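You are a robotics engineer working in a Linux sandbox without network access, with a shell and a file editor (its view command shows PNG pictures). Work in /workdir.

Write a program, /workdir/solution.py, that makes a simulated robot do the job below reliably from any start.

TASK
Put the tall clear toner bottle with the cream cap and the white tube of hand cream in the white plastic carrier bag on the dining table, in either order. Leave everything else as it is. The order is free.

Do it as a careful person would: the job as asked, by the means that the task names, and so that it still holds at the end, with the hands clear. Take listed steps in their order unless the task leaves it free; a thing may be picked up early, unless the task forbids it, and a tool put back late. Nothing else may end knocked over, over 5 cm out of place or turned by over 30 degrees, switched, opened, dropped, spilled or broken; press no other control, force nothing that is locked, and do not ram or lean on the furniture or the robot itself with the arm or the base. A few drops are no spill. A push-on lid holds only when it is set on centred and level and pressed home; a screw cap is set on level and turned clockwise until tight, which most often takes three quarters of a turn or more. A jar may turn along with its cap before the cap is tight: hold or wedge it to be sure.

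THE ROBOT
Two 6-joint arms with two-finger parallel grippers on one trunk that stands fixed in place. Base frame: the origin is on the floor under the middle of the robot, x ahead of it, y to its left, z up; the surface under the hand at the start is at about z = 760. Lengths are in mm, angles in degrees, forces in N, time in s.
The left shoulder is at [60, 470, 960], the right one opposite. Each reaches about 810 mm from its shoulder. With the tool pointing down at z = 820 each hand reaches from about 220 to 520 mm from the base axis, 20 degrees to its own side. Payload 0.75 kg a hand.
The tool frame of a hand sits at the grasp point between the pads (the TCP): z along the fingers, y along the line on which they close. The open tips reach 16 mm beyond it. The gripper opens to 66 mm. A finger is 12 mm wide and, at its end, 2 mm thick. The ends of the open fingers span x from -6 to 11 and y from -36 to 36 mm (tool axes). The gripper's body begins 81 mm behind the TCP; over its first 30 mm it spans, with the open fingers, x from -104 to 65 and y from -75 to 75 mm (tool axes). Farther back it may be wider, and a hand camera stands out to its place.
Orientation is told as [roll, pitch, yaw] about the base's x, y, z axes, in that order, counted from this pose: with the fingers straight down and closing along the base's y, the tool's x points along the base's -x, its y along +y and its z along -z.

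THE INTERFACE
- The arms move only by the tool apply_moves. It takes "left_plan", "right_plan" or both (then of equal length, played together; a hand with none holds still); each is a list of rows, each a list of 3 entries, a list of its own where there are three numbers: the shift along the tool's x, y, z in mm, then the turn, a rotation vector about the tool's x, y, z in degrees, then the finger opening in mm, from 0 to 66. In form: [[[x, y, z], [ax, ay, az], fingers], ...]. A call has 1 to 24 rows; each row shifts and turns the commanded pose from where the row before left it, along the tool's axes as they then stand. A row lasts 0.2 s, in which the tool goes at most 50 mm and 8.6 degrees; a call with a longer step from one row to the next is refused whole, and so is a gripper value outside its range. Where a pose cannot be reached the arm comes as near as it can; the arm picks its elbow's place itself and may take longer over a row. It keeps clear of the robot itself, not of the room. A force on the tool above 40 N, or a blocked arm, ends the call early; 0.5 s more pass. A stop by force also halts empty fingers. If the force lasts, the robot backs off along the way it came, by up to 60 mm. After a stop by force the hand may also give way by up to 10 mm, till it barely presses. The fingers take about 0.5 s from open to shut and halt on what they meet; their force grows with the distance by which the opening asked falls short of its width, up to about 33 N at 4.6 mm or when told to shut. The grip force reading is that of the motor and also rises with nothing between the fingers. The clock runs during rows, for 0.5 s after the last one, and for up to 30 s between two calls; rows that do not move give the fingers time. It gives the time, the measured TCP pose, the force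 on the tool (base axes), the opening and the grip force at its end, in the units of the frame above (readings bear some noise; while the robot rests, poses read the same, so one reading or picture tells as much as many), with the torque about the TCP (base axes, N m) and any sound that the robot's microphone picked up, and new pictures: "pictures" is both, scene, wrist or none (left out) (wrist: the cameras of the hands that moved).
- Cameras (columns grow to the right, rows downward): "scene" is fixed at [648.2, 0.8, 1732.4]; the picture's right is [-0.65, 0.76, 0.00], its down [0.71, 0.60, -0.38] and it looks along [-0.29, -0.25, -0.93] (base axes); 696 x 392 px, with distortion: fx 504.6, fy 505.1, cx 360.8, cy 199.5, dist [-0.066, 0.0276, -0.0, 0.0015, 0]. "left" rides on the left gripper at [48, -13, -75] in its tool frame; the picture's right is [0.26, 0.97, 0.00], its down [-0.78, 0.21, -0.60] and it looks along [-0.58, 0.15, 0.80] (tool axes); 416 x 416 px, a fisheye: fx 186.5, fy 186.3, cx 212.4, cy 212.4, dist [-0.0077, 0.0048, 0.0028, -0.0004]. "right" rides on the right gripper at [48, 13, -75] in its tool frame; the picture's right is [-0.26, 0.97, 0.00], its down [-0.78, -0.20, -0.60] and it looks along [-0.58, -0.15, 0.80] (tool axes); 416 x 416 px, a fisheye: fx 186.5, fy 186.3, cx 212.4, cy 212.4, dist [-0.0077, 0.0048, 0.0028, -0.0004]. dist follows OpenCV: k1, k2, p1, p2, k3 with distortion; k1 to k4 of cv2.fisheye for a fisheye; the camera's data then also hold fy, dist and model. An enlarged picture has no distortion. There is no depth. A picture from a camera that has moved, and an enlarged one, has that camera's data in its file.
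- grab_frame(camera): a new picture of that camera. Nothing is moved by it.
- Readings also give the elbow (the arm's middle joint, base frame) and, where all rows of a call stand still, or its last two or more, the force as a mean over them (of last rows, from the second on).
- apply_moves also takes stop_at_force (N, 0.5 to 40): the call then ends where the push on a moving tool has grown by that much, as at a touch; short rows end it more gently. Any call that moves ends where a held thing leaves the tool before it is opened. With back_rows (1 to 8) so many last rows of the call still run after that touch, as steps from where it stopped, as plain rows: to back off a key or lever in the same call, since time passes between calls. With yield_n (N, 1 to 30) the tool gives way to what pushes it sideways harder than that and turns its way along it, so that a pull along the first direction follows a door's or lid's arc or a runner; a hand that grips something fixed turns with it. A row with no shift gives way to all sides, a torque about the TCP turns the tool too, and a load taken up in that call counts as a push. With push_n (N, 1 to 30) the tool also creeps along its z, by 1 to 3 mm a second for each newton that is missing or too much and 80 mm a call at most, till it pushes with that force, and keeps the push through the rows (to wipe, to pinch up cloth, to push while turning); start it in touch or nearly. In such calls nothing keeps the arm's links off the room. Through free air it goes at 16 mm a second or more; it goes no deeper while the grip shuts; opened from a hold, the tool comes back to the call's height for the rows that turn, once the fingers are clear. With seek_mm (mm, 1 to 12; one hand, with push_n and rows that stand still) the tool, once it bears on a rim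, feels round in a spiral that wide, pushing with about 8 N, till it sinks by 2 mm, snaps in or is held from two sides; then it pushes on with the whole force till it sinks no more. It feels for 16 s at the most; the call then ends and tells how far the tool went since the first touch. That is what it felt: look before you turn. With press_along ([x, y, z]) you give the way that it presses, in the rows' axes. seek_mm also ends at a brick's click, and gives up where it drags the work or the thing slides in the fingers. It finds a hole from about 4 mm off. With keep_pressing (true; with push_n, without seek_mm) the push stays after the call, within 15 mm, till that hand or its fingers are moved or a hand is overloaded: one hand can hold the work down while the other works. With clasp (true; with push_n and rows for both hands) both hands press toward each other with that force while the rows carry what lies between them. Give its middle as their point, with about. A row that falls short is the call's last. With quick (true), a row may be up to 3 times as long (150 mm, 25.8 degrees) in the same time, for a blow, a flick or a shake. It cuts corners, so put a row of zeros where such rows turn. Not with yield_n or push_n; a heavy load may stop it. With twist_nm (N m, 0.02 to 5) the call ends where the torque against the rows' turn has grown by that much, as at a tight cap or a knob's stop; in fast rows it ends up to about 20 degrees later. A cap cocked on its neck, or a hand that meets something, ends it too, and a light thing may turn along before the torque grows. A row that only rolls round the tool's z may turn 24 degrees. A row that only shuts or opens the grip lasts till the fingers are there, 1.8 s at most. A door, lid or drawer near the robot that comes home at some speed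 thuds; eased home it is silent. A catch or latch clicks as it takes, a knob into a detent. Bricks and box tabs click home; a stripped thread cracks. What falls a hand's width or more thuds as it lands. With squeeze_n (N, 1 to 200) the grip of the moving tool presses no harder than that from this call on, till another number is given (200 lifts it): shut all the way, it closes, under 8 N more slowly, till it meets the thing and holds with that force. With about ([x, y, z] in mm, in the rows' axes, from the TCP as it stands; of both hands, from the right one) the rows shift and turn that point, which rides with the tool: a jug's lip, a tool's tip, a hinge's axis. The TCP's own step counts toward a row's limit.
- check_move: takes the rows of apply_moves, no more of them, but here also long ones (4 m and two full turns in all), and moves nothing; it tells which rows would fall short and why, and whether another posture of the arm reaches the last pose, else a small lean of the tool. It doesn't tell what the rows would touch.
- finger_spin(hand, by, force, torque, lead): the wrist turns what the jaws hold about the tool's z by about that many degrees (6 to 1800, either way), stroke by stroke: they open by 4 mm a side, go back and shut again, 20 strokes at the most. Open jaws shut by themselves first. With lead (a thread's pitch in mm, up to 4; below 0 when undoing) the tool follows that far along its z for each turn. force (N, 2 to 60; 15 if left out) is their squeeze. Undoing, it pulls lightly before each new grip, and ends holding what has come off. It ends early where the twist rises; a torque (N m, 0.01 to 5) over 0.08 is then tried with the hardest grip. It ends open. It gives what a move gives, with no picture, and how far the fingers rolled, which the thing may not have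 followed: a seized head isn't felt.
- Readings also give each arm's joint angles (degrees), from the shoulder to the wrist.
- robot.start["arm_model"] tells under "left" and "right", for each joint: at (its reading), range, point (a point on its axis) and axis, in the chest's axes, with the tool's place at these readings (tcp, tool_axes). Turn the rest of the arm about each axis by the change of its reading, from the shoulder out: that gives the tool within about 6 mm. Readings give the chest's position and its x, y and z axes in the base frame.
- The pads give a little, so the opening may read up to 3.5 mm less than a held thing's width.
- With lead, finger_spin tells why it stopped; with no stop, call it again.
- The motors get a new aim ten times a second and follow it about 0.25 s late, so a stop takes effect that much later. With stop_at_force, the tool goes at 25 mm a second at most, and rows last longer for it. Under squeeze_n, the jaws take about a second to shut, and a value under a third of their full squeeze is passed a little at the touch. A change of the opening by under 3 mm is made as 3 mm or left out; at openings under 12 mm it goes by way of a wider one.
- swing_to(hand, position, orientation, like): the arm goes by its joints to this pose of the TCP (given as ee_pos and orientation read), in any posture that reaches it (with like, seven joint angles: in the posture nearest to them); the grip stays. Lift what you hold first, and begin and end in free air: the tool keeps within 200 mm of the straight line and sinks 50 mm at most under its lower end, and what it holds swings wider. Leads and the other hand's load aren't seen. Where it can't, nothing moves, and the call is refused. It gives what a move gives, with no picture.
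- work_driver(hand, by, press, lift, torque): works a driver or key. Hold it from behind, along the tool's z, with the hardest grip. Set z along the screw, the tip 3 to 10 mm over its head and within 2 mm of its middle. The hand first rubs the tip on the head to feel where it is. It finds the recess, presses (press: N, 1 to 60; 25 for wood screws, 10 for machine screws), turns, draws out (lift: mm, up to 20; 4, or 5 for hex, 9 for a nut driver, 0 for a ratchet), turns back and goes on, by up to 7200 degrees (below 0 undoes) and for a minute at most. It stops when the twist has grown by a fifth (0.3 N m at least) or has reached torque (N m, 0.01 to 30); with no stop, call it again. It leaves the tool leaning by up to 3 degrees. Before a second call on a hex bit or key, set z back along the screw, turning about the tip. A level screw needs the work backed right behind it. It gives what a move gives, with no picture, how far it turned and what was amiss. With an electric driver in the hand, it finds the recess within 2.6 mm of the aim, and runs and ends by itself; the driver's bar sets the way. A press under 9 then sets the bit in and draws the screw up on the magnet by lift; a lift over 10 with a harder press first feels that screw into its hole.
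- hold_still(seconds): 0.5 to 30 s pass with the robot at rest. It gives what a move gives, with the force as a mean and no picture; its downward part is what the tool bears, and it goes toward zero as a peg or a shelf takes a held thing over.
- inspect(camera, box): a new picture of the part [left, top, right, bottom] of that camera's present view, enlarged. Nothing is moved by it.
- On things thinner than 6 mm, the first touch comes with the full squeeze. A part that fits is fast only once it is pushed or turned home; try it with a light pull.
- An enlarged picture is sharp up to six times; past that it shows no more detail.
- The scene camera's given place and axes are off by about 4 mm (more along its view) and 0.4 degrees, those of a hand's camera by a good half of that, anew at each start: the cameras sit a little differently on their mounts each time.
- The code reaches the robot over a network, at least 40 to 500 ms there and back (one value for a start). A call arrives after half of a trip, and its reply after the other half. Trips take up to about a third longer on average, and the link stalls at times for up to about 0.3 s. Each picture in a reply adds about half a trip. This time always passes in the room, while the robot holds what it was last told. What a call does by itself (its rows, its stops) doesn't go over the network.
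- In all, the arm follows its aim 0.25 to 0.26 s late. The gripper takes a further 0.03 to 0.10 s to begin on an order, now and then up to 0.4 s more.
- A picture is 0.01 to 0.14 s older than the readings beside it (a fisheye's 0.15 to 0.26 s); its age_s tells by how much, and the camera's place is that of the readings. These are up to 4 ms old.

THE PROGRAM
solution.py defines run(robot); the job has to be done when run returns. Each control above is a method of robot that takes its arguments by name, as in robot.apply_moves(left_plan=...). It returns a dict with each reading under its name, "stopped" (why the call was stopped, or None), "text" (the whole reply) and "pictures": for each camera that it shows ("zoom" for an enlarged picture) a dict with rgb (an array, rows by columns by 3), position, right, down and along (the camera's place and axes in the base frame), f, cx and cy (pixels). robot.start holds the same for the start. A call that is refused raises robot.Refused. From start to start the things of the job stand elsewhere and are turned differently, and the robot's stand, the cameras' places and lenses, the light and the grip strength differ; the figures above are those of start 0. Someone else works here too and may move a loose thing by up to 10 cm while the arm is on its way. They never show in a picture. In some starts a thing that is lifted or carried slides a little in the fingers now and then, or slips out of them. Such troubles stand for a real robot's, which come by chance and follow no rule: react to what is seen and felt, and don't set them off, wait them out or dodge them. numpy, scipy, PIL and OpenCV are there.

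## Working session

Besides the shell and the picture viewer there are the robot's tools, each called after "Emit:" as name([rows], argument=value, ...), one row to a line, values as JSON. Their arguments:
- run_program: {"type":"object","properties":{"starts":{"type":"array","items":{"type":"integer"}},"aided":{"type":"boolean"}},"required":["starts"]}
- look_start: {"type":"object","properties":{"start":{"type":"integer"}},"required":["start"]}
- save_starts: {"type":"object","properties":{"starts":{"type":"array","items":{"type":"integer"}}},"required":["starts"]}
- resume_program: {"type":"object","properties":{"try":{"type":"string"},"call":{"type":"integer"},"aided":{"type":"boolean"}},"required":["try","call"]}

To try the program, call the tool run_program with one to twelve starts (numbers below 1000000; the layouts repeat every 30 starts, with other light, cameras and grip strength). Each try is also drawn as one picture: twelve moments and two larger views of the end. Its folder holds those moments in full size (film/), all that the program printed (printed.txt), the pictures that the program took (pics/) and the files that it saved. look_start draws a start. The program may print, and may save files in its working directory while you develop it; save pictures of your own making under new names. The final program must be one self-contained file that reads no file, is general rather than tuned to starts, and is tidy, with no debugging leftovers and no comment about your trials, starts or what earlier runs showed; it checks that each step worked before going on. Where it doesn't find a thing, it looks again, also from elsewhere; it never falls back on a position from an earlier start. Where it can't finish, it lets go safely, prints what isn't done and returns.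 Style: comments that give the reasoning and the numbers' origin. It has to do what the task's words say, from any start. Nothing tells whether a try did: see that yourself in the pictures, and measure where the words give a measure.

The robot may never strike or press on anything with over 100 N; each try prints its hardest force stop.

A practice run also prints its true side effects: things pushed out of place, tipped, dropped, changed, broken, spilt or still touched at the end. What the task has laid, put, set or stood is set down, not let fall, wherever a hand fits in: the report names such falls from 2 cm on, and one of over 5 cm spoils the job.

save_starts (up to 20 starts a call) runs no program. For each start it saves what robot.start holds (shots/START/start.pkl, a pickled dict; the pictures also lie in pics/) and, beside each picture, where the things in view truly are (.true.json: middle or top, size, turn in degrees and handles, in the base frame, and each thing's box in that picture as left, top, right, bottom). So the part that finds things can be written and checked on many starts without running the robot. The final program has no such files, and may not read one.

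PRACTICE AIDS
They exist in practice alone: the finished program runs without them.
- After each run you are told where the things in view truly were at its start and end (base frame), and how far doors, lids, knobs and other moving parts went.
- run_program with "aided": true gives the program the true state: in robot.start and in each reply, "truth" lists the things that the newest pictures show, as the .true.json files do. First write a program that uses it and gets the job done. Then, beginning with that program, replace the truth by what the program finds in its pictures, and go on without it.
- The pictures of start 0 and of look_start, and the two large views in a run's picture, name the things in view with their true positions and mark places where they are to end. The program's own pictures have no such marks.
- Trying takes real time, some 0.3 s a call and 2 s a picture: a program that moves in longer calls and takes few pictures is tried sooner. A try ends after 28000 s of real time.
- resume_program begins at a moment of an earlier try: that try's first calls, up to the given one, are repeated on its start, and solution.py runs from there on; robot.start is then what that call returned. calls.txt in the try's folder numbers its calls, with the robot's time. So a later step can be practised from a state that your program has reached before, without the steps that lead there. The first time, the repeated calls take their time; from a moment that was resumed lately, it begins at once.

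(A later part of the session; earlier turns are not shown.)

```bash
cd /workdir && cat runs/011_start7/printed.txt | cut -c1-200
```

```text
#1 t5 park/travel l rows21 w65.9 tcp[ 305.  560. 1096.] aim-read[-5. -0.  4.] F[12.  4.  7.] ton[281  61 859]t0 han[357 -64 830]t0 pla[ 644 -297  806] 
#2 t9 park/travel r rows15 w65.9 tcp[ 302. -561. 1095.] aim-read[-2.  1.  4.] F[12. -4.  9.] ton[281  61 859]t0 han[357 -64 830]t0 pla[ 644 -297  806] 
     fit find_bag carrie 0.77 moved [ 1.7 -0.4  0. ] err [ 2.7 -3.4  0. ] turn [0.  0.  1.6]
     fit find_bag carrie 0.34 moved [-0.3  0.2  0. ] err [30.7 37.2  0. ] turn [0.  0.  0.2]
     fit find_bag carrie 0.27 moved [1.3 0.5 0. ] err [-277.7  627.5    0. ] turn [0.  0.  3.4]
     fit find toner  0.74 moved [-0.2  0.5  0. ] err [ 3.8 -5.5  0. ] turn [0. 0. 0.]
     fit find hand c 0.77 moved [1.1 1.  0. ] err [ 4.1 -5.   0. ] turn [0.  0.  4.9]
PICK right hand cream tube [361.1 -69.  760. ] angle 60 h 56 across 87 q [ 45.6  31.3 122.3 -33.7 -36.6  16.5] cost 0.69
#6 t18 pick/pick/take_bearings/travel r rows11 w65.9 tcp[ 545. -333. 1108.] aim-read[ 3.  4. -1.] F[-19.  -5.  -9.] ton[281  61 859]t0 han[357 -64 830]t0 pla[ 644 -297  806] 
     fit pick/pick/take_bearings/sight carrie 0.77 moved [  0.  -11.5  -3.1] err [  2.7 -14.8  -3.1] turn [-1.9 -0.9 -1.4]
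     calibrated right [-0.5 -0.   0.   1.7 -0.2 -0.2] [1.1 1.7 0.1]
#8 t20 pick/pick r rows3 w65.9 tcp[ 548. -329. 1109.] aim-read[ 1.  3. -1.] F[-16.  -5.  -8.] ton[281  61 859]t0 han[357 -64 830]t0 pla[ 644 -297  806] 
#9 t26 pick/pick/travel r rows24 w65.9 tcp[ 438. -162. 1014.] aim-read[-109.   23. -153.] F[12. 10. -4.] ton[281  61 859]t0 han[357 -64 830]t0 pla[ 644 -297  806] 
#10 t30 pick/pick/travel r rows16 w65.9 tcp[ 336. -138.  867.] aim-read[-3. -2. -6.] F[4. 2. 8.] ton[281  61 859]t0 han[357 -64 830]t0 pla[ 644 -297  806] 
     fit pick/pick/confirm_place hand c 0.89 moved [-0.3 -0.3  0. ] err [ 3.9 -5.3  0. ] turn [ 0.   0.  -0.5]
     fit pick/pick/sight hand c 0.46 moved [-11.7  13.3  -6.8] err [-7.6  8.3 -6.8] turn [-0.8 -0.5  0.2]
     calibrated right [-1.4 -0.1 -0.1  3.3 -0.  -0.2] [ 2.8 -2.1  0.6]
#13 t32 pick/pick r rows3 w65.9 tcp[ 336. -123.  843.] aim-read[ 1.  3. -2.] F[-7. -7.  8.] ton[281  61 859]t0 han[357 -64 830]t0 pla[ 644 -297  806] 
#14 t33 pick/pick r rows1 w65.9 tcp[ 340. -117.  848.] aim-read[ 2.  2. -2.] F[-7. -6.  6.] ton[281  61 859]t0 han[357 -64 830]t0 pla[ 644 -297  806] 
     fit pick/pick/sight hand c 0.41 moved [ 1.6 -0.4  0.2] err [ 7.  -0.9 -4. ] turn [-0.2  0.4 -1.6]
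#16 t35 pick/pick r rows2 w65.9 tcp[352. -99. 837.] aim-read[ 0.  2. -4.] F[-6. -8.  6.] ton[281  61 859]t0 han[357 -64 830]t0 pla[ 644 -297  806] 
     fit pick/pick/sight hand c 0.41 moved [ 0.3  0.2 -0.2] err [ 7.3 -0.8 -4.3] turn [-1.1  1.2 -1.1]
#18 t37 pick/pick r rows4 w65.9 tcp[365. -63. 813.] aim-read[-0.  2. -4.] F[ -6. -10.   6.] ton[281  61 859]t0 han[357 -64 830]t0 pla[ 644 -297  806] 
#19 t40 pick/pick r rows3 w32.9 tcp[365. -61. 811.] aim-read[-0.  1. -3.] F[-3. -4.  6.] ton[281  61 859]t0 han[356 -63 830]t0 pla[ 644 -297  806] 
#20 t42 pick/pick r rows3 w32.9 tcp[364. -62. 837.] aim-read[ 0.  0. 12.] F[  8.   8. -12.] ton[281  61 859]t0 han[355 -65 855]t1 pla[ 644 -297  806] 
#21 t43 pick/pick r rows2 w32.9 tcp[364. -63. 851.] aim-read[ 1.  1. 14.] F[  9.  10. -10.] ton[281  61 859]t0 han[355 -66 869]t0 pla[ 644 -297  806] 
     fit pick/pick/check_grip hand c 0.39 moved [-3.5  1.5 -5.1] s 52 off [ 2.7  1.8 -6.2] ang 24 err [-0.9 -5.9  1. ]
     fit pick/pick/check_grip hand c 0.37 moved [-25.    1.6  -8.4] s 52 off [ 3.   1.9 -6.7] ang 24 err [-0.8 -5.8  0.2]
     fit pick/pick/check_grip hand c 0.24 moved [-16.9   1.   -1.8] s 86 off [  5.9   0.7 -13.8] ang 23 err [33.3 -6.3  6.8]
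     fit pick/pick/check_grip hand c 0.20 moved [-31.1   1.9  -8.1] s 91 off [  9.6   1.8 -16.8] ang 30 err [40.7 -5.4  8.1]
#23 t50 lay_in_bag/travel r rows24 w32.5 tcp[ 589. -220.  968.] aim-read[ -14. -122.  -45.] F[-15. -11.  -2.] ton[281  61 859]t0 han[ 581 -220  985]t19 pla[ 644 -297  806] 
#24 t53 lay_in_bag/travel r rows13 w30.6 tcp[ 569. -332.  925.] aim-read[ 2. -2. -1.] F[-23.  -8.  -5.] ton[281  61 859]t0 han[ 567 -333  941]t47 pla[ 644 -297  806] 
     fit lay_in_bag/check_grip hand c 0.47 moved [-14.7  -2.8  -2.6] s 39 off [ 2.1  0.1 -8.3] ang 14 err [-24.7   1.2  -0.8]
     fit lay_in_bag/check_grip hand c 0.37 moved [-24.   -2.   -3.4] s 51 off [  3.6   0.6 -10.5] ang 19 err [-11.1   2.6  -1.4]
     fit lay_in_bag/check_grip hand c 0.30 moved [-25.9  -1.   -1.7] s 75 off [  6.8   1.5 -19.4] ang 19 err [14.4  4.2 -2.7]
     fit lay_in_bag/check_grip hand c 0.22 moved [-22.2   1.5 -11.6] s 99 off [  9.7   3.9 -31.4] ang 17 err [40.9  7.2 -7.5]
#26 t56 lay_in_bag r rows3 w30.6 tcp[ 572. -325.  915.] aim-read[ 1. -1. -1.] F[-23. -11.  -5.] ton[281  61 859]t0 han[ 569 -323  931]t38 pla[ 644 -297  806] 
#27 t58 lay_in_bag r rows7 w30.4 tcp[ 571. -314.  819.] aim-read[-1. -0. -5.] F[6. 2. 4.] ton[281  61 859]t0 han[ 568 -311  835]t38 pla[ 644 -297  805] 
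#28 t59 lay_in_bag r rows3 w30.6 tcp[ 565. -287.  803.] aim-read[-3. -0. -7.] F[6. 3. 6.] ton[281  61 859]t0 han[ 562 -289  817]t54 pla[ 632 -284  804] 
#29 t60 lay_in_bag r rows3 w30.4 tcp[ 557. -260.  789.] aim-read[-1. -3. -6.] F[1. 1. 5.] ton[281  61 859]t0 han[ 556 -268  798]t74 pla[ 616 -258  802] 
#30 t62 lay_in_bag r rows3 w30.2 tcp[ 559. -258.  779.] aim-read[-3. -3. -7.] F[4. 1. 5.] ton[281  61 859]t0 han[ 558 -267  786]t86 pla[ 617 -253  800] 
#31 t63 lay_in_bag/let_go r rows3 w44.3 tcp[ 560. -257.  779.] aim-read[-3. -4. -8.] F[8. 3. 8.] ton[281  61 859]t0 han[ 552 -269  785]t86 pla[ 611 -253  800] 
#32 t65 lay_in_bag/let_go r rows4 w44.3 tcp[ 552. -269.  798.] aim-read[ 6. -1. 22.] F[ 3.  2. -9.] ton[281  61 859]t0 han[ 545 -273  784]t87 pla[ 608 -255  799] 
#33 t66 lay_in_bag/let_go r rows3 w44.3 tcp[ 561. -267.  827.] aim-read[ 7. -0. 22.] F[ 1.  1. -8.] ton[281  61 859]t0 han[ 532 -279  777]t94 pla[ 607 -259  797] 
#34 t68 lay_in_bag/let_go r rows5 w44.3 tcp[ 566. -277.  887.] aim-read[ 3. -0. 22.] F[-1.  1. -9.] ton[281  61 859]t0 han[ 529 -280  774]t97 pla[ 607 -260  795] 
     fit lay_in_bag hand c 0.22 moved [23.6  1.5 -1. ] err [59.7 -5.9 14.2] turn [-1.8  3.  23.4]
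#36 t74 park/travel r rows24 w44.3 tcp[ 435. -481. 1133.] aim-read[-134.  -84.  -31.] F[19.  0. 12.] ton[281  61 859]t0 han[ 529 -280  774]t98 pla[ 607 -260  795] 
#37 t77 park/travel r rows11 w44.3 tcp[ 305. -562. 1097.] aim-read[-3. -1.  4.] F[11. -3.  8.] ton[281  61 859]t0 han[ 529 -280  774]t98 pla[ 607 -260  795] 
     fit find_bag carrie 0.51 moved [2.4 1.4 0. ] err [-4.6  1.4  0. ] turn [0.  0.  1.9]
     fit find_bag carrie 0.32 moved [ 4.  -4.2  0. ] err [ 17.  -29.2   0. ] turn [0.  0.  2.7]
     fit find_bag carrie 0.29 moved [-1.3  7.   0. ] err [-268.3  637.     0. ] turn [0.  0.  2.5]
     fit find_bag carrie 0.29 moved [-15.9  31.1   0. ] err [23.8 -9.3  0. ] turn [ 0.   0.  -0.2]
     fit find toner  0.74 moved [-0.2  0.5  0. ] err [ 3.8 -5.5  0. ] turn [0. 0. 0.]
PICK right toner bottle [284.8  55.5 760. ] angle 75 h 99 across 7 q [ 54.1  40.2 103.  -58.2 -51.   31.8] cost 1.08
#40 t83 pick/pick r rows3 w65.9 tcp[ 305. -562. 1095.] aim-read[-2. -0.  5.] F[10. -2.  4.] ton[281  61 859]t0 han[ 529 -280  774]t98 pla[ 607 -260  795] 
#41 t88 pick/pick/travel r rows24 w65.9 tcp[ 562. -293. 1015.] aim-read[-282.  256. -138.] F[-2.  2.  3.] ton[281  61 859]t0 han[ 529 -280  774]t98 pla[ 607 -260  795] 
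#42 t92 pick/pick/travel r rows17 w65.9 tcp[298. -27. 889.] aim-read[-3. -1. -6.] F[2. 2. 5.] ton[281  61 859]t0 han[ 529 -280  774]t98 pla[ 607 -260  795] 
     fit pick/pick/confirm_place toner  0.87 moved [-0.2 -0.3  0. ] err [ 3.6 -5.8  0. ] turn [0. 0. 0.]
     fit pick/pick/sight toner  0.52 moved [ 3.3  1.9 -3. ] err [ 7.1 -3.6 -3. ] turn [0.6 1.1 0. ]
     calibrated right [-1.3 -0.2  0.   3.3 -0.3 -0.4] [ 1.4 -3.9  0.8]
#45 t95 pick/pick r rows2 w65.9 tcp[291. -12. 873.] aim-read[ 0.  3. -3.] F[ -6. -10.   6.] ton[281  61 859]t0 han[ 529 -280  774]t98 pla[ 607 -260  795] 
#46 t96 pick/pick r rows1 w65.9 tcp[295.  -8. 874.] aim-read[-0.  3. -0.] F[ -7. -10.   4.] ton[281  61 859]t0 han[ 529 -280  774]t98 pla[ 607 -260  795] 
     fit pick/pick/sight toner  0.47 moved [1.2 0.2 0.5] err [ 6.1 -4.9 -0.7] turn [0.3 0.9 0. ]
#48 t98 pick/pick r rows2 w65.9 tcp[293.  16. 873.] aim-read[-1.  3. -2.] F[ -8. -11.   6.] ton[281  61 859]t0 han[ 529 -280  774]t98 pla[ 607 -260  795] 
     fit pick/pick/sight toner  0.40 moved [-0.1  0.1 -0.9] err [ 6.  -4.8 -1.5] turn [0.5 1.  0. ]
#50 t100 pick/pick r rows4 w65.9 tcp[287.  59. 857.] aim-read[-1.  3. -2.] F[ -6. -12.   7.] ton[281  61 859]t0 han[ 529 -280  774]t98 pla[ 607 -260  795] 
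#51 t101 pick/pick r rows3 w42.8 tcp[287.  59. 857.] aim-read[-1.  2. -2.] F[ -7. -10.   8.] ton[281  61 859]t0 han[ 529 -280  774]t98 pla[ 607 -260  795] 
#52 t103 pick/pick r rows3 w42.8 tcp[286.  60. 875.] aim-read[-0.  2. 21.] F[  9.  11. -12.] ton[280  61 877]t2 han[ 529 -280  774]t98 pla[ 607 -260  795] 
#53 t104 pick/pick r rows2 w42.8 tcp[285.  60. 896.] aim-read[ 1.  1. 22.] F[  7.  10. -13.] ton[280  61 898]t0 han[ 529 -280  774]t98 pla[ 607 -260  795] 
     fit pick/pick/check_grip toner  0.34 moved [-10.7   0.3   0.2] s 89 off [-0.1  0.7  0.2] ang 14 err [-8.1 -4.5 -3.2]
     fit pick/pick/check_grip toner  0.29 moved [-31.8   0.4   4.5] s 92 off [-0.2  0.8  0.6] ang 15 err [-5.1 -4.4 -2.3]
     fit pick/pick/check_grip toner  0.16 moved [-20.6   1.3  19.4] s 132 off [ 1.6  1.2 -4.6] ang 20 err [35.1 -3.4  5.4]
     fit pick/pick/check_grip toner  0.12 moved [-33.3  -1.4   0.9] s 140 off [  4.1  -0.4 -19.3] ang 12 err [ 46.5  -6.2 -11.6]
#55 t111 lay_in_bag/travel r rows24 w42.8 tcp[ 599.  -96. 1006.] aim-read[ -38. -212.  -38.] F[-16. -15.  -2.] ton[ 594  -93 1007]t29 han[ 529 -280  774]t98 pla[ 607 -260  795] 
#56 t115 lay_in_bag/travel r rows18 w42.8 tcp[ 556. -297.  967.] aim-read[-0. -2.  0.] F[-18. -11.  -5.] ton[ 553 -293  967]t49 han[ 529 -280  774]t98 pla[ 607 -260  795] 
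     fit lay_in_bag/check_grip toner  0.41 moved [ 1.6 -1.4  0.1] s 90 off [-0.  -0.8  0.1] ang 15 err [-12.    2.8  -0.2]
     fit lay_in_bag/check_grip toner  0.34 moved [-22.4  -1.6   4. ] s 90 off [ 0.  -0.6 -0.2] ang 15 err [-11.7   2.9  -0.4]
     fit lay_in_bag/check_grip toner  0.22 moved [-20.5  -1.3  17.8] s 122 off [ 1.1 -0.1 -3.4] ang 18 err [19.3  3.6  5.5]
     fit lay_in_bag/check_grip toner  0.17 moved [-30.2  -1.5  21. ] s 137 off [ 2.4  0.4 -6. ] ang 22 err [33.9  3.8  9.6]
#58 t119 lay_in_bag r rows8 w42.8 tcp[ 560. -292.  867.] aim-read[-2. -0. -4.] F[5. 3. 4.] ton[ 556 -288  867]t50 han[ 528 -281  773]t98 pla[ 607 -260  795] 
#59 t120 lay_in_bag r rows3 w42.8 tcp[ 559. -257.  839.] aim-read[ 1.  2. -1.] F[-16. -10.   1.] ton[ 556 -253  840]t59 han[ 528 -281  773]t98 pla[ 607 -260  795] 
#60 t122 lay_in_bag r rows3 w42.8 tcp[ 564. -223.  827.] aim-read[ 1.  2. -1.] F[-21. -13.   2.] ton[ 560 -219  828]t68 han[ 528 -281  773]t98 pla[ 607 -260  796] 
#61 t123 lay_in_bag r rows3 w42.8 tcp[ 569. -200.  816.] aim-read[-1. -2. -4.] F[-1. -0.  4.] ton[ 565 -196  817]t76 han[ 528 -281  773]t98 pla[ 608 -257  797] 
#62 t124 lay_in_bag r rows1 w42.8 tcp[ 567. -204.  809.] aim-read[-1. -3. -0.] F[-3. -1.  0.] ton[ 563 -199  810]t76 han[ 528 -281  773]t98 pla[ 606 -257  795] 
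#63 t126 lay_in_bag r rows4 w42.6 tcp[ 565. -208.  783.] aim-read[ 0. -2.  5.] F[18.  8.  3.] ton[ 561 -204  784]t90 han[ 515 -281  773]t98 pla[ 596 -258  793] 
#64 t127 lay_in_bag r rows1 w42.6 tcp[ 565. -208.  783.] aim-read[ 2. -2. 11.] F[12.  7. -3.] ton[ 561 -204  784]t90 han[ 515 -281  773]t98 pla[ 596 -258  793] 
#65 t128 lay_in_bag r rows1 w42.6 tcp[ 566. -209.  783.] aim-read[ 3. -0. 16.] F[22. 10. -5.] ton[ 561 -205  784]t90 han[ 514 -282  773]t98 pla[ 596 -258  793] 
#66 t129 lay_in_bag/let_go r rows3 w56.4 tcp[ 566. -209.  784.] aim-read[ 4.  0. 15.] F[12.  6. -5.] ton[ 565 -206  783]t90 han[ 510 -282  773]t98 pla[ 593 -259  792] 
#67 t131 lay_in_bag/let_go r rows4 w56.4 tcp[ 560. -219.  829.] aim-read[ 2. -2. 19.] F[20. 10. -6.] ton[ 565 -206  783]t90 han[ 510 -282  773]t98 pla[ 594 -259  792] 
#68 t133 lay_in_bag/let_go r rows5 w56.4 tcp[ 553. -232.  892.] aim-read[ 2. -2. 18.] F[14.  7. -6.] ton[ 565 -206  783]t90 han[ 510 -282  773]t98 pla[ 594 -259  792] 
     fit lay_in_bag toner  0.30 moved [5.2 8.3 4.2] err [ 4.  -3.8  4.6] turn [ 1.  -0.   0.8]
#70 t139 park/travel r rows24 w56.4 tcp[ 408. -516. 1074.] aim-read[-109.  -50.   27.] F[16. -1.  5.] ton[ 565 -206  783]t90 han[ 510 -282  773]t98 pla[ 594 -259  792] 
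#71 t141 park/travel r rows8 w56.4 tcp[ 308. -565. 1097.] aim-read[-7.  1.  4.] F[12. -4.  5.] ton[ 565 -206  783]t90 han[ 510 -282  773]t98 pla[ 594 -259  792] 
     fit find_bag carrie 0.47 moved [-0.1 -1.   0. ] err [-9.1  3.   0. ] turn [ 0.   0.  -0.3]
     fit find_bag carrie 0.39 moved [ 3.   1.1 -0. ] err [ 14.  -29.9  -0. ] turn [ 0.   0.  -0.4]
     fit find_bag carrie 0.29 moved [-1.4 -1.6  0. ] err [-255.4  632.4    0. ] turn [0.  0.  1.8]
     fit find_bag carrie 0.46 moved [-15.2   1.8   0. ] err [-6.8  2.1  0. ] turn [ 0.   0.  -0.9]
Both things are in the bag.
```

```bash
cd /workdir && tail -c +16000 runs/011_start17/printed.txt | head -70 | cut -c1-260 | sed 's/han\[ 545 -295  773\]t98//; s/pla\[ 630 -297  798\]//'
```

```text
 ton[435 -74 859]t0   
#86 t164 pick/pick r rows1 w65.8 tcp[ 414. -107.  868.] aim-read[-1.  2.  1.] F[-9. -8.  8.] ton[435 -74 859]t0   
     fit pick/pick/sight toner  0.27 moved [ 0.   0.2 -0.3] err [ 6.6 -4.4 -1.8] turn [ 1.4 -1.   0. ]
Looking again, because the right hand does not see the toner bottle where it was.
#88 t165 let_go r rows3 w65.8 tcp[ 415. -107.  868.] aim-read[-2.  1.  1.] F[-6. -8.  7.] ton[435 -74 859]t0   
#89 t167 let_go r rows4 w65.8 tcp[ 384. -140.  870.] aim-read[-4. -0. 11.] F[  9.   8. -12.] ton[435 -74 859]t0   
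#90 t168 let_go r rows1 w65.8 tcp[ 381. -140.  881.] aim-read[-4. -1. 11.] F[ 10.   8. -12.] ton[435 -74 859]t0   
#91 t169 let_go r rows5 w65.8 tcp[ 344. -182.  899.] aim-read[-6. -2.  8.] F[ 10.   9. -12.] ton[435 -74 859]t0   
#92 t175 park/travel r rows24 w65.8 tcp[ 446. -401.  976.] aim-read[-138. -145.  127.] F[ 3.  2. -9.] ton[435 -74 859]t0   
#93 t179 park/travel r rows16 w65.8 tcp[ 305. -561. 1092.] aim-read[-0. -1.  7.] F[ 1.  1. -9.] ton[435 -74 859]t0   
     fit find_bag carrie 0.48 moved [ 0.2 -0.5  0. ] err [ 0.2 -3.5  0. ] turn [0.  0.  2.1]
     fit find_bag carrie 0.36 moved [ 2.5 -3.4  0. ] err [37.5 18.6  0. ] turn [ 0.   0.  -3.1]
     fit find_bag carrie 0.29 moved [ 2.4 -2.   0. ] err [-2.6 25.   0. ] turn [ 0.  0. -2.]
     fit find_bag carrie 0.48 moved [-1.7  0.2  0. ] err [-1.2 -3.3  0. ] turn [0.  0.  0.4]
     fit find toner  0.64 moved [-0.1 -0.4  0. ] err [ 4.9 -6.4  0. ] turn [0. 0. 0.]
PICK right toner bottle [439.9 -80.4 760. ] angle 75 h 99 across 44 q [ 46.3  33.5 119.2   0.  -47.7  -0. ] cost 0.00
#96 t185 pick/pick r rows3 w65.8 tcp[ 304. -562. 1095.] aim-read[ 0. -1.  5.] F[ 4. -1. -4.] ton[435 -74 859]t0   
#97 t190 pick/pick/travel r rows24 w65.8 tcp[ 476. -280.  957.] aim-read[-75. 129. -76.] F[4. 2. 8.] ton[435 -74 859]t0   
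#98 t191 pick/pick/travel r rows15 w65.8 tcp[ 474. -272.  956.] aim-read[-74. 122. -76.] F[2. 3. 8.] ton[435 -74 859]t0   
     fit pick/pick/confirm_place toner  0.83 moved [ 0.  -0.1  0. ] err [ 4.9 -6.6  0. ] turn [0. 0. 0.]
     fit pick/pick/sight toner  0.20 moved [ -3.6   0.8 -10.3] err [  1.3  -5.6 -10.3] turn [ 0.3 -0.4  0. ]
Looking again, because the right hand does not see the toner bottle where it was.
#101 t193 let_go r rows3 w65.8 tcp[ 474. -273.  956.] aim-read[-74. 122. -75.] F[-1.  0.  5.] ton[435 -74 859]t0   
#102 t196 let_go r rows10 w65.8 tcp[ 503. -385. 1034.] aim-read[-77. 115. -67.] F[-3.  1. -9.] ton[435 -74 859]t0   
#103 t197 let_go r rows1 w65.8 tcp[ 505. -386. 1036.] aim-read[-79. 114. -67.] F[ 9.  1. -2.] ton[435 -74 859]t0   
#104 t199 let_go r rows5 w65.8 tcp[ 477. -388. 1086.] aim-read[-97.  97. -81.] F[  3.  -0. -11.] ton[435 -74 859]t0   
#105 t199 let_go r rows1 w65.8 tcp[ 473. -390. 1093.] aim-read[-96.  93. -91.] F[15.  4.  6.] ton[435 -74 859]t0   
#106 t201 park/travel r rows16 w65.8 tcp[ 549. -518. 1174.] aim-read[-240.  -34.  -69.] F[-23.   0. -17.] ton[435 -74 859]t0   
     fit find_bag carrie 0.48 moved [ 0.8 -0.4  0. ] err [ 0.8 -3.4  0. ] turn [0. 0. 2.]
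     fit find_bag carrie 0.35 moved [ 2.8 -3.6  0. ] err [37.8 18.4  0. ] turn [ 0.   0.  -3.1]
     fit find_bag carrie 0.31 moved [-1.4 -4.1  0. ] err [-6.4 22.9  0. ] turn [ 0.   0.  -3.7]
     fit find_bag carrie 0.49 moved [ 1.9 -0.1 -0. ] err [ 0.7 -3.4 -0. ] turn [ 0.   0.  -0.3]
     fit find toner  0.65 moved [-0.1 -0.4  0. ] err [ 4.9 -6.4  0. ] turn [0. 0. 0.]
PICK right toner bottle [439.9 -80.4 760. ] angle 75 h 99 across 44 q [ 46.3  33.5 119.2   0.  -47.7   0. ] cost 0.00
#109 t207 pick/pick r rows3 w65.8 tcp[ 550. -518. 1173.] aim-read[-240.  -33.  -68.] F[-15.   1. -10.] ton[435 -74 859]t0   
#110 t208 pick/pick/travel r rows24 w65.8 tcp[ 552. -517. 1173.] aim-read[-143.  348. -291.] F[-13.  -0.  -8.] ton[435 -74 859]t0   
#111 t213 pick/pick/travel r rows24 w65.8 tcp[ 381. -339. 1054.] aim-read[  31.  174. -167.] F[13.  6.  4.] ton[435 -74 859]t0   
#112 t214 pick/pick/travel r rows2 w65.8 tcp[ 357. -341. 1035.] aim-read[  56.  178. -148.] F[13.  7.  4.] ton[435 -74 859]t0   
     fit pick/pick/confirm_place toner  0.84 moved [ 0.  -0.1  0. ] err [ 4.9 -6.5  0. ] turn [0. 0. 0.]
     fit pick/pick/sight toner  0.40 moved [-15.5   5.6   0.8] err [-10.6  -0.8   0.8] turn [-4.9 -4.6  0. ]
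     calibrated right [ 2.2  0.  -0.1 -6.9 -0.4  1.5] [ 7.7 -2.8  0.3]
#115 t217 pick/pick r rows4 w65.8 tcp[ 370. -306. 1002.] aim-read[  55.  194. -140.] F[0. 1. 8.] ton[435 -74 859]t0   
#116 t218 pick/pick r rows1 w65.8 tcp[ 370. -305.  999.] aim-read[  54.  196. -134.] F[-5. -4.  2.] ton[435 -74 859]t0   
#117 t219 pick/pick r rows1 w65.8 tcp[ 370. -305.  998.] aim-read[  54.  196. -133.] F[-8. -6. -1.] ton[435 -74 859]t0   
#118 t220 pick/pick r rows1 w65.8 tcp[ 370. -305.  998.] aim-read[  54.  196. -133.] F[-9. -6. -2.] ton[435 -74 859]t0   
     fit pick/pick/sight toner  0.29 moved [13.9 -8.3 -2.3] err [ 11.9 -10.5   1.8] turn [ 1.  -0.3  0. ]
#120 t221 pick/pick r rows3 w65.8 tcp[ 391. -310.  978.] aim-read[  62.  212. -124.] F[-0.  3.  8.] ton[435 -74 859]t0   
#121 t222 pick/pick r rows1 w65.8 tcp[ 393. -311.  975.] aim-read[  61.  214. -118.] F[-6. -3.  1.] ton[435 -74 859]t0   
#122 t223 pick/pick r rows1 w65.8 tcp[ 393. -312.  974.] aim-read[  61.  215. -116.] F[-5. -5. -1.] ton[435 -74 859]t0   
#123 t224 pick/pick r rows1 w65.8 tcp[ 393. -312.  974.] aim-read[  62.  215. -116.] F[-8. -6. -1.] ton[435 -74 859]t0   
     fit pick/pick/sight toner  0.35 moved [ 0.4 -0.5 -4. ] err [ 12.3 -11.   -2.1] turn [ 3.1 -1.4  0. ]
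#125 t226 pick/pick r rows4 w65.8 tcp[ 414. -300.  936.] aim-read[ 68. 238. -95.] F[-13.  -6.   2.] ton[435 -74 859]t0   
#126 t227 pick/pick r rows1 w65.8 tcp[ 418. -298.  939.] aim-read[ 65. 237. -93.] F[-12.  -7.   0.] ton[435 -74 859]t0   
#127 t228 pick/pick r rows1 w65.8 tcp[ 419. -298.  938.] aim-read[ 64. 237. -92.] F[-11.  -7.   2.] ton[435 -74 859]t0   
#128 t228 pick/pick r rows1 w65.8 tcp[ 419. -297.  938.] aim-read[ 64. 237. -92.] F[-11.  -6.   2.] ton[435 -74 859]t0   
#129 t230 pick/pick r rows3 w0.0 tcp[ 420. -297.  940.] aim-read[ 63. 236. -94.] F[-7. -5.  1.] ton[435 -74 859]t0   
#130 t232 pick/pick r rows3 w0.0 tcp[ 443. -297.  966.] aim-read[ 39. 236. -81.] F[-6. -4. -5.] ton[435 -74 859]t0   
#131 t232 pick/pick r rows1 w0.0 tcp[ 444. -296.  968.] aim-read[ 36. 236. -81.] F[-6. -6. -5.] ton[435 -74 859]t0   
     fit pick/pick/check_grip toner  0.31 moved [28.8  0.   5.6] s 201 off [-29.7 204.2  45.6] ang 49 err [-15.6 -19.4  13.1]
     fit pick/pick/check_grip toner  0.34 moved [10.9 -0.8 -2.1] s 202 off [-29.2 202.7  44.6] ang 50 err [-15.1 -20.8  12.4]
     fit pick/pick/check_grip toner  0.32 moved [-12.    2.5  -6.1] s 219 off [-36.8 198.3  29.2] ang 52 err [-16.  -18.   13.7]
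     fit pick/pick/check_grip toner  0.32 moved [-12.3   0.6   1.2] s 240 off [-30.7 199.6  30.6] ang 53 err [  2.  -20.5  32.9]
Looking again, because the toner bottle is not in the fingers.
#133 t235 let_go r rows3 w66.0 tcp[ 444. -294.  970.] aim-read[ 34. 234. -83.] F[-1. -2. -2.] ton[435 -74 859]t0   
#134 t239 let_go r rows16 w66.0 tcp[ 367. -447. 1155.] aim-read[  53.  162. -162.] F[-11.  -3. -13.] ton[435 -74 859]t0   
#135 t240 let_go r rows2 w66.0 tcp[ 363. -456. 1143.] aim-read[  59.  161. -165.] F[12.  6. 11.] ton[435 -74 859]t0   
#136 t242 let_go r rows4 w66.0 tcp[ 346. -441. 1200.] aim-read[  32.  139. -183.] F[ -9.  -4. -13.] ton[435 -74 859]t0   
#137 t242 let_go r rows1 w66.0 tcp[ 345. -438. 1199.] aim-read[  29.  133. -187.] F[11.  2. 11.] ton[435 -74 859]t0   
#138 t244 park/travel r rows17 w66.0 tcp[ 338. -470. 1260.] aim-read[ -25.  -87. -153.] F[-13.  -2. -21.] ton[435 -74 859]t0   
     fit find_bag carrie 0.49 moved [ 0.8 -0.3  0. ] err [ 0.8 -3.3  0. ] turn [0. 0. 2.]
```

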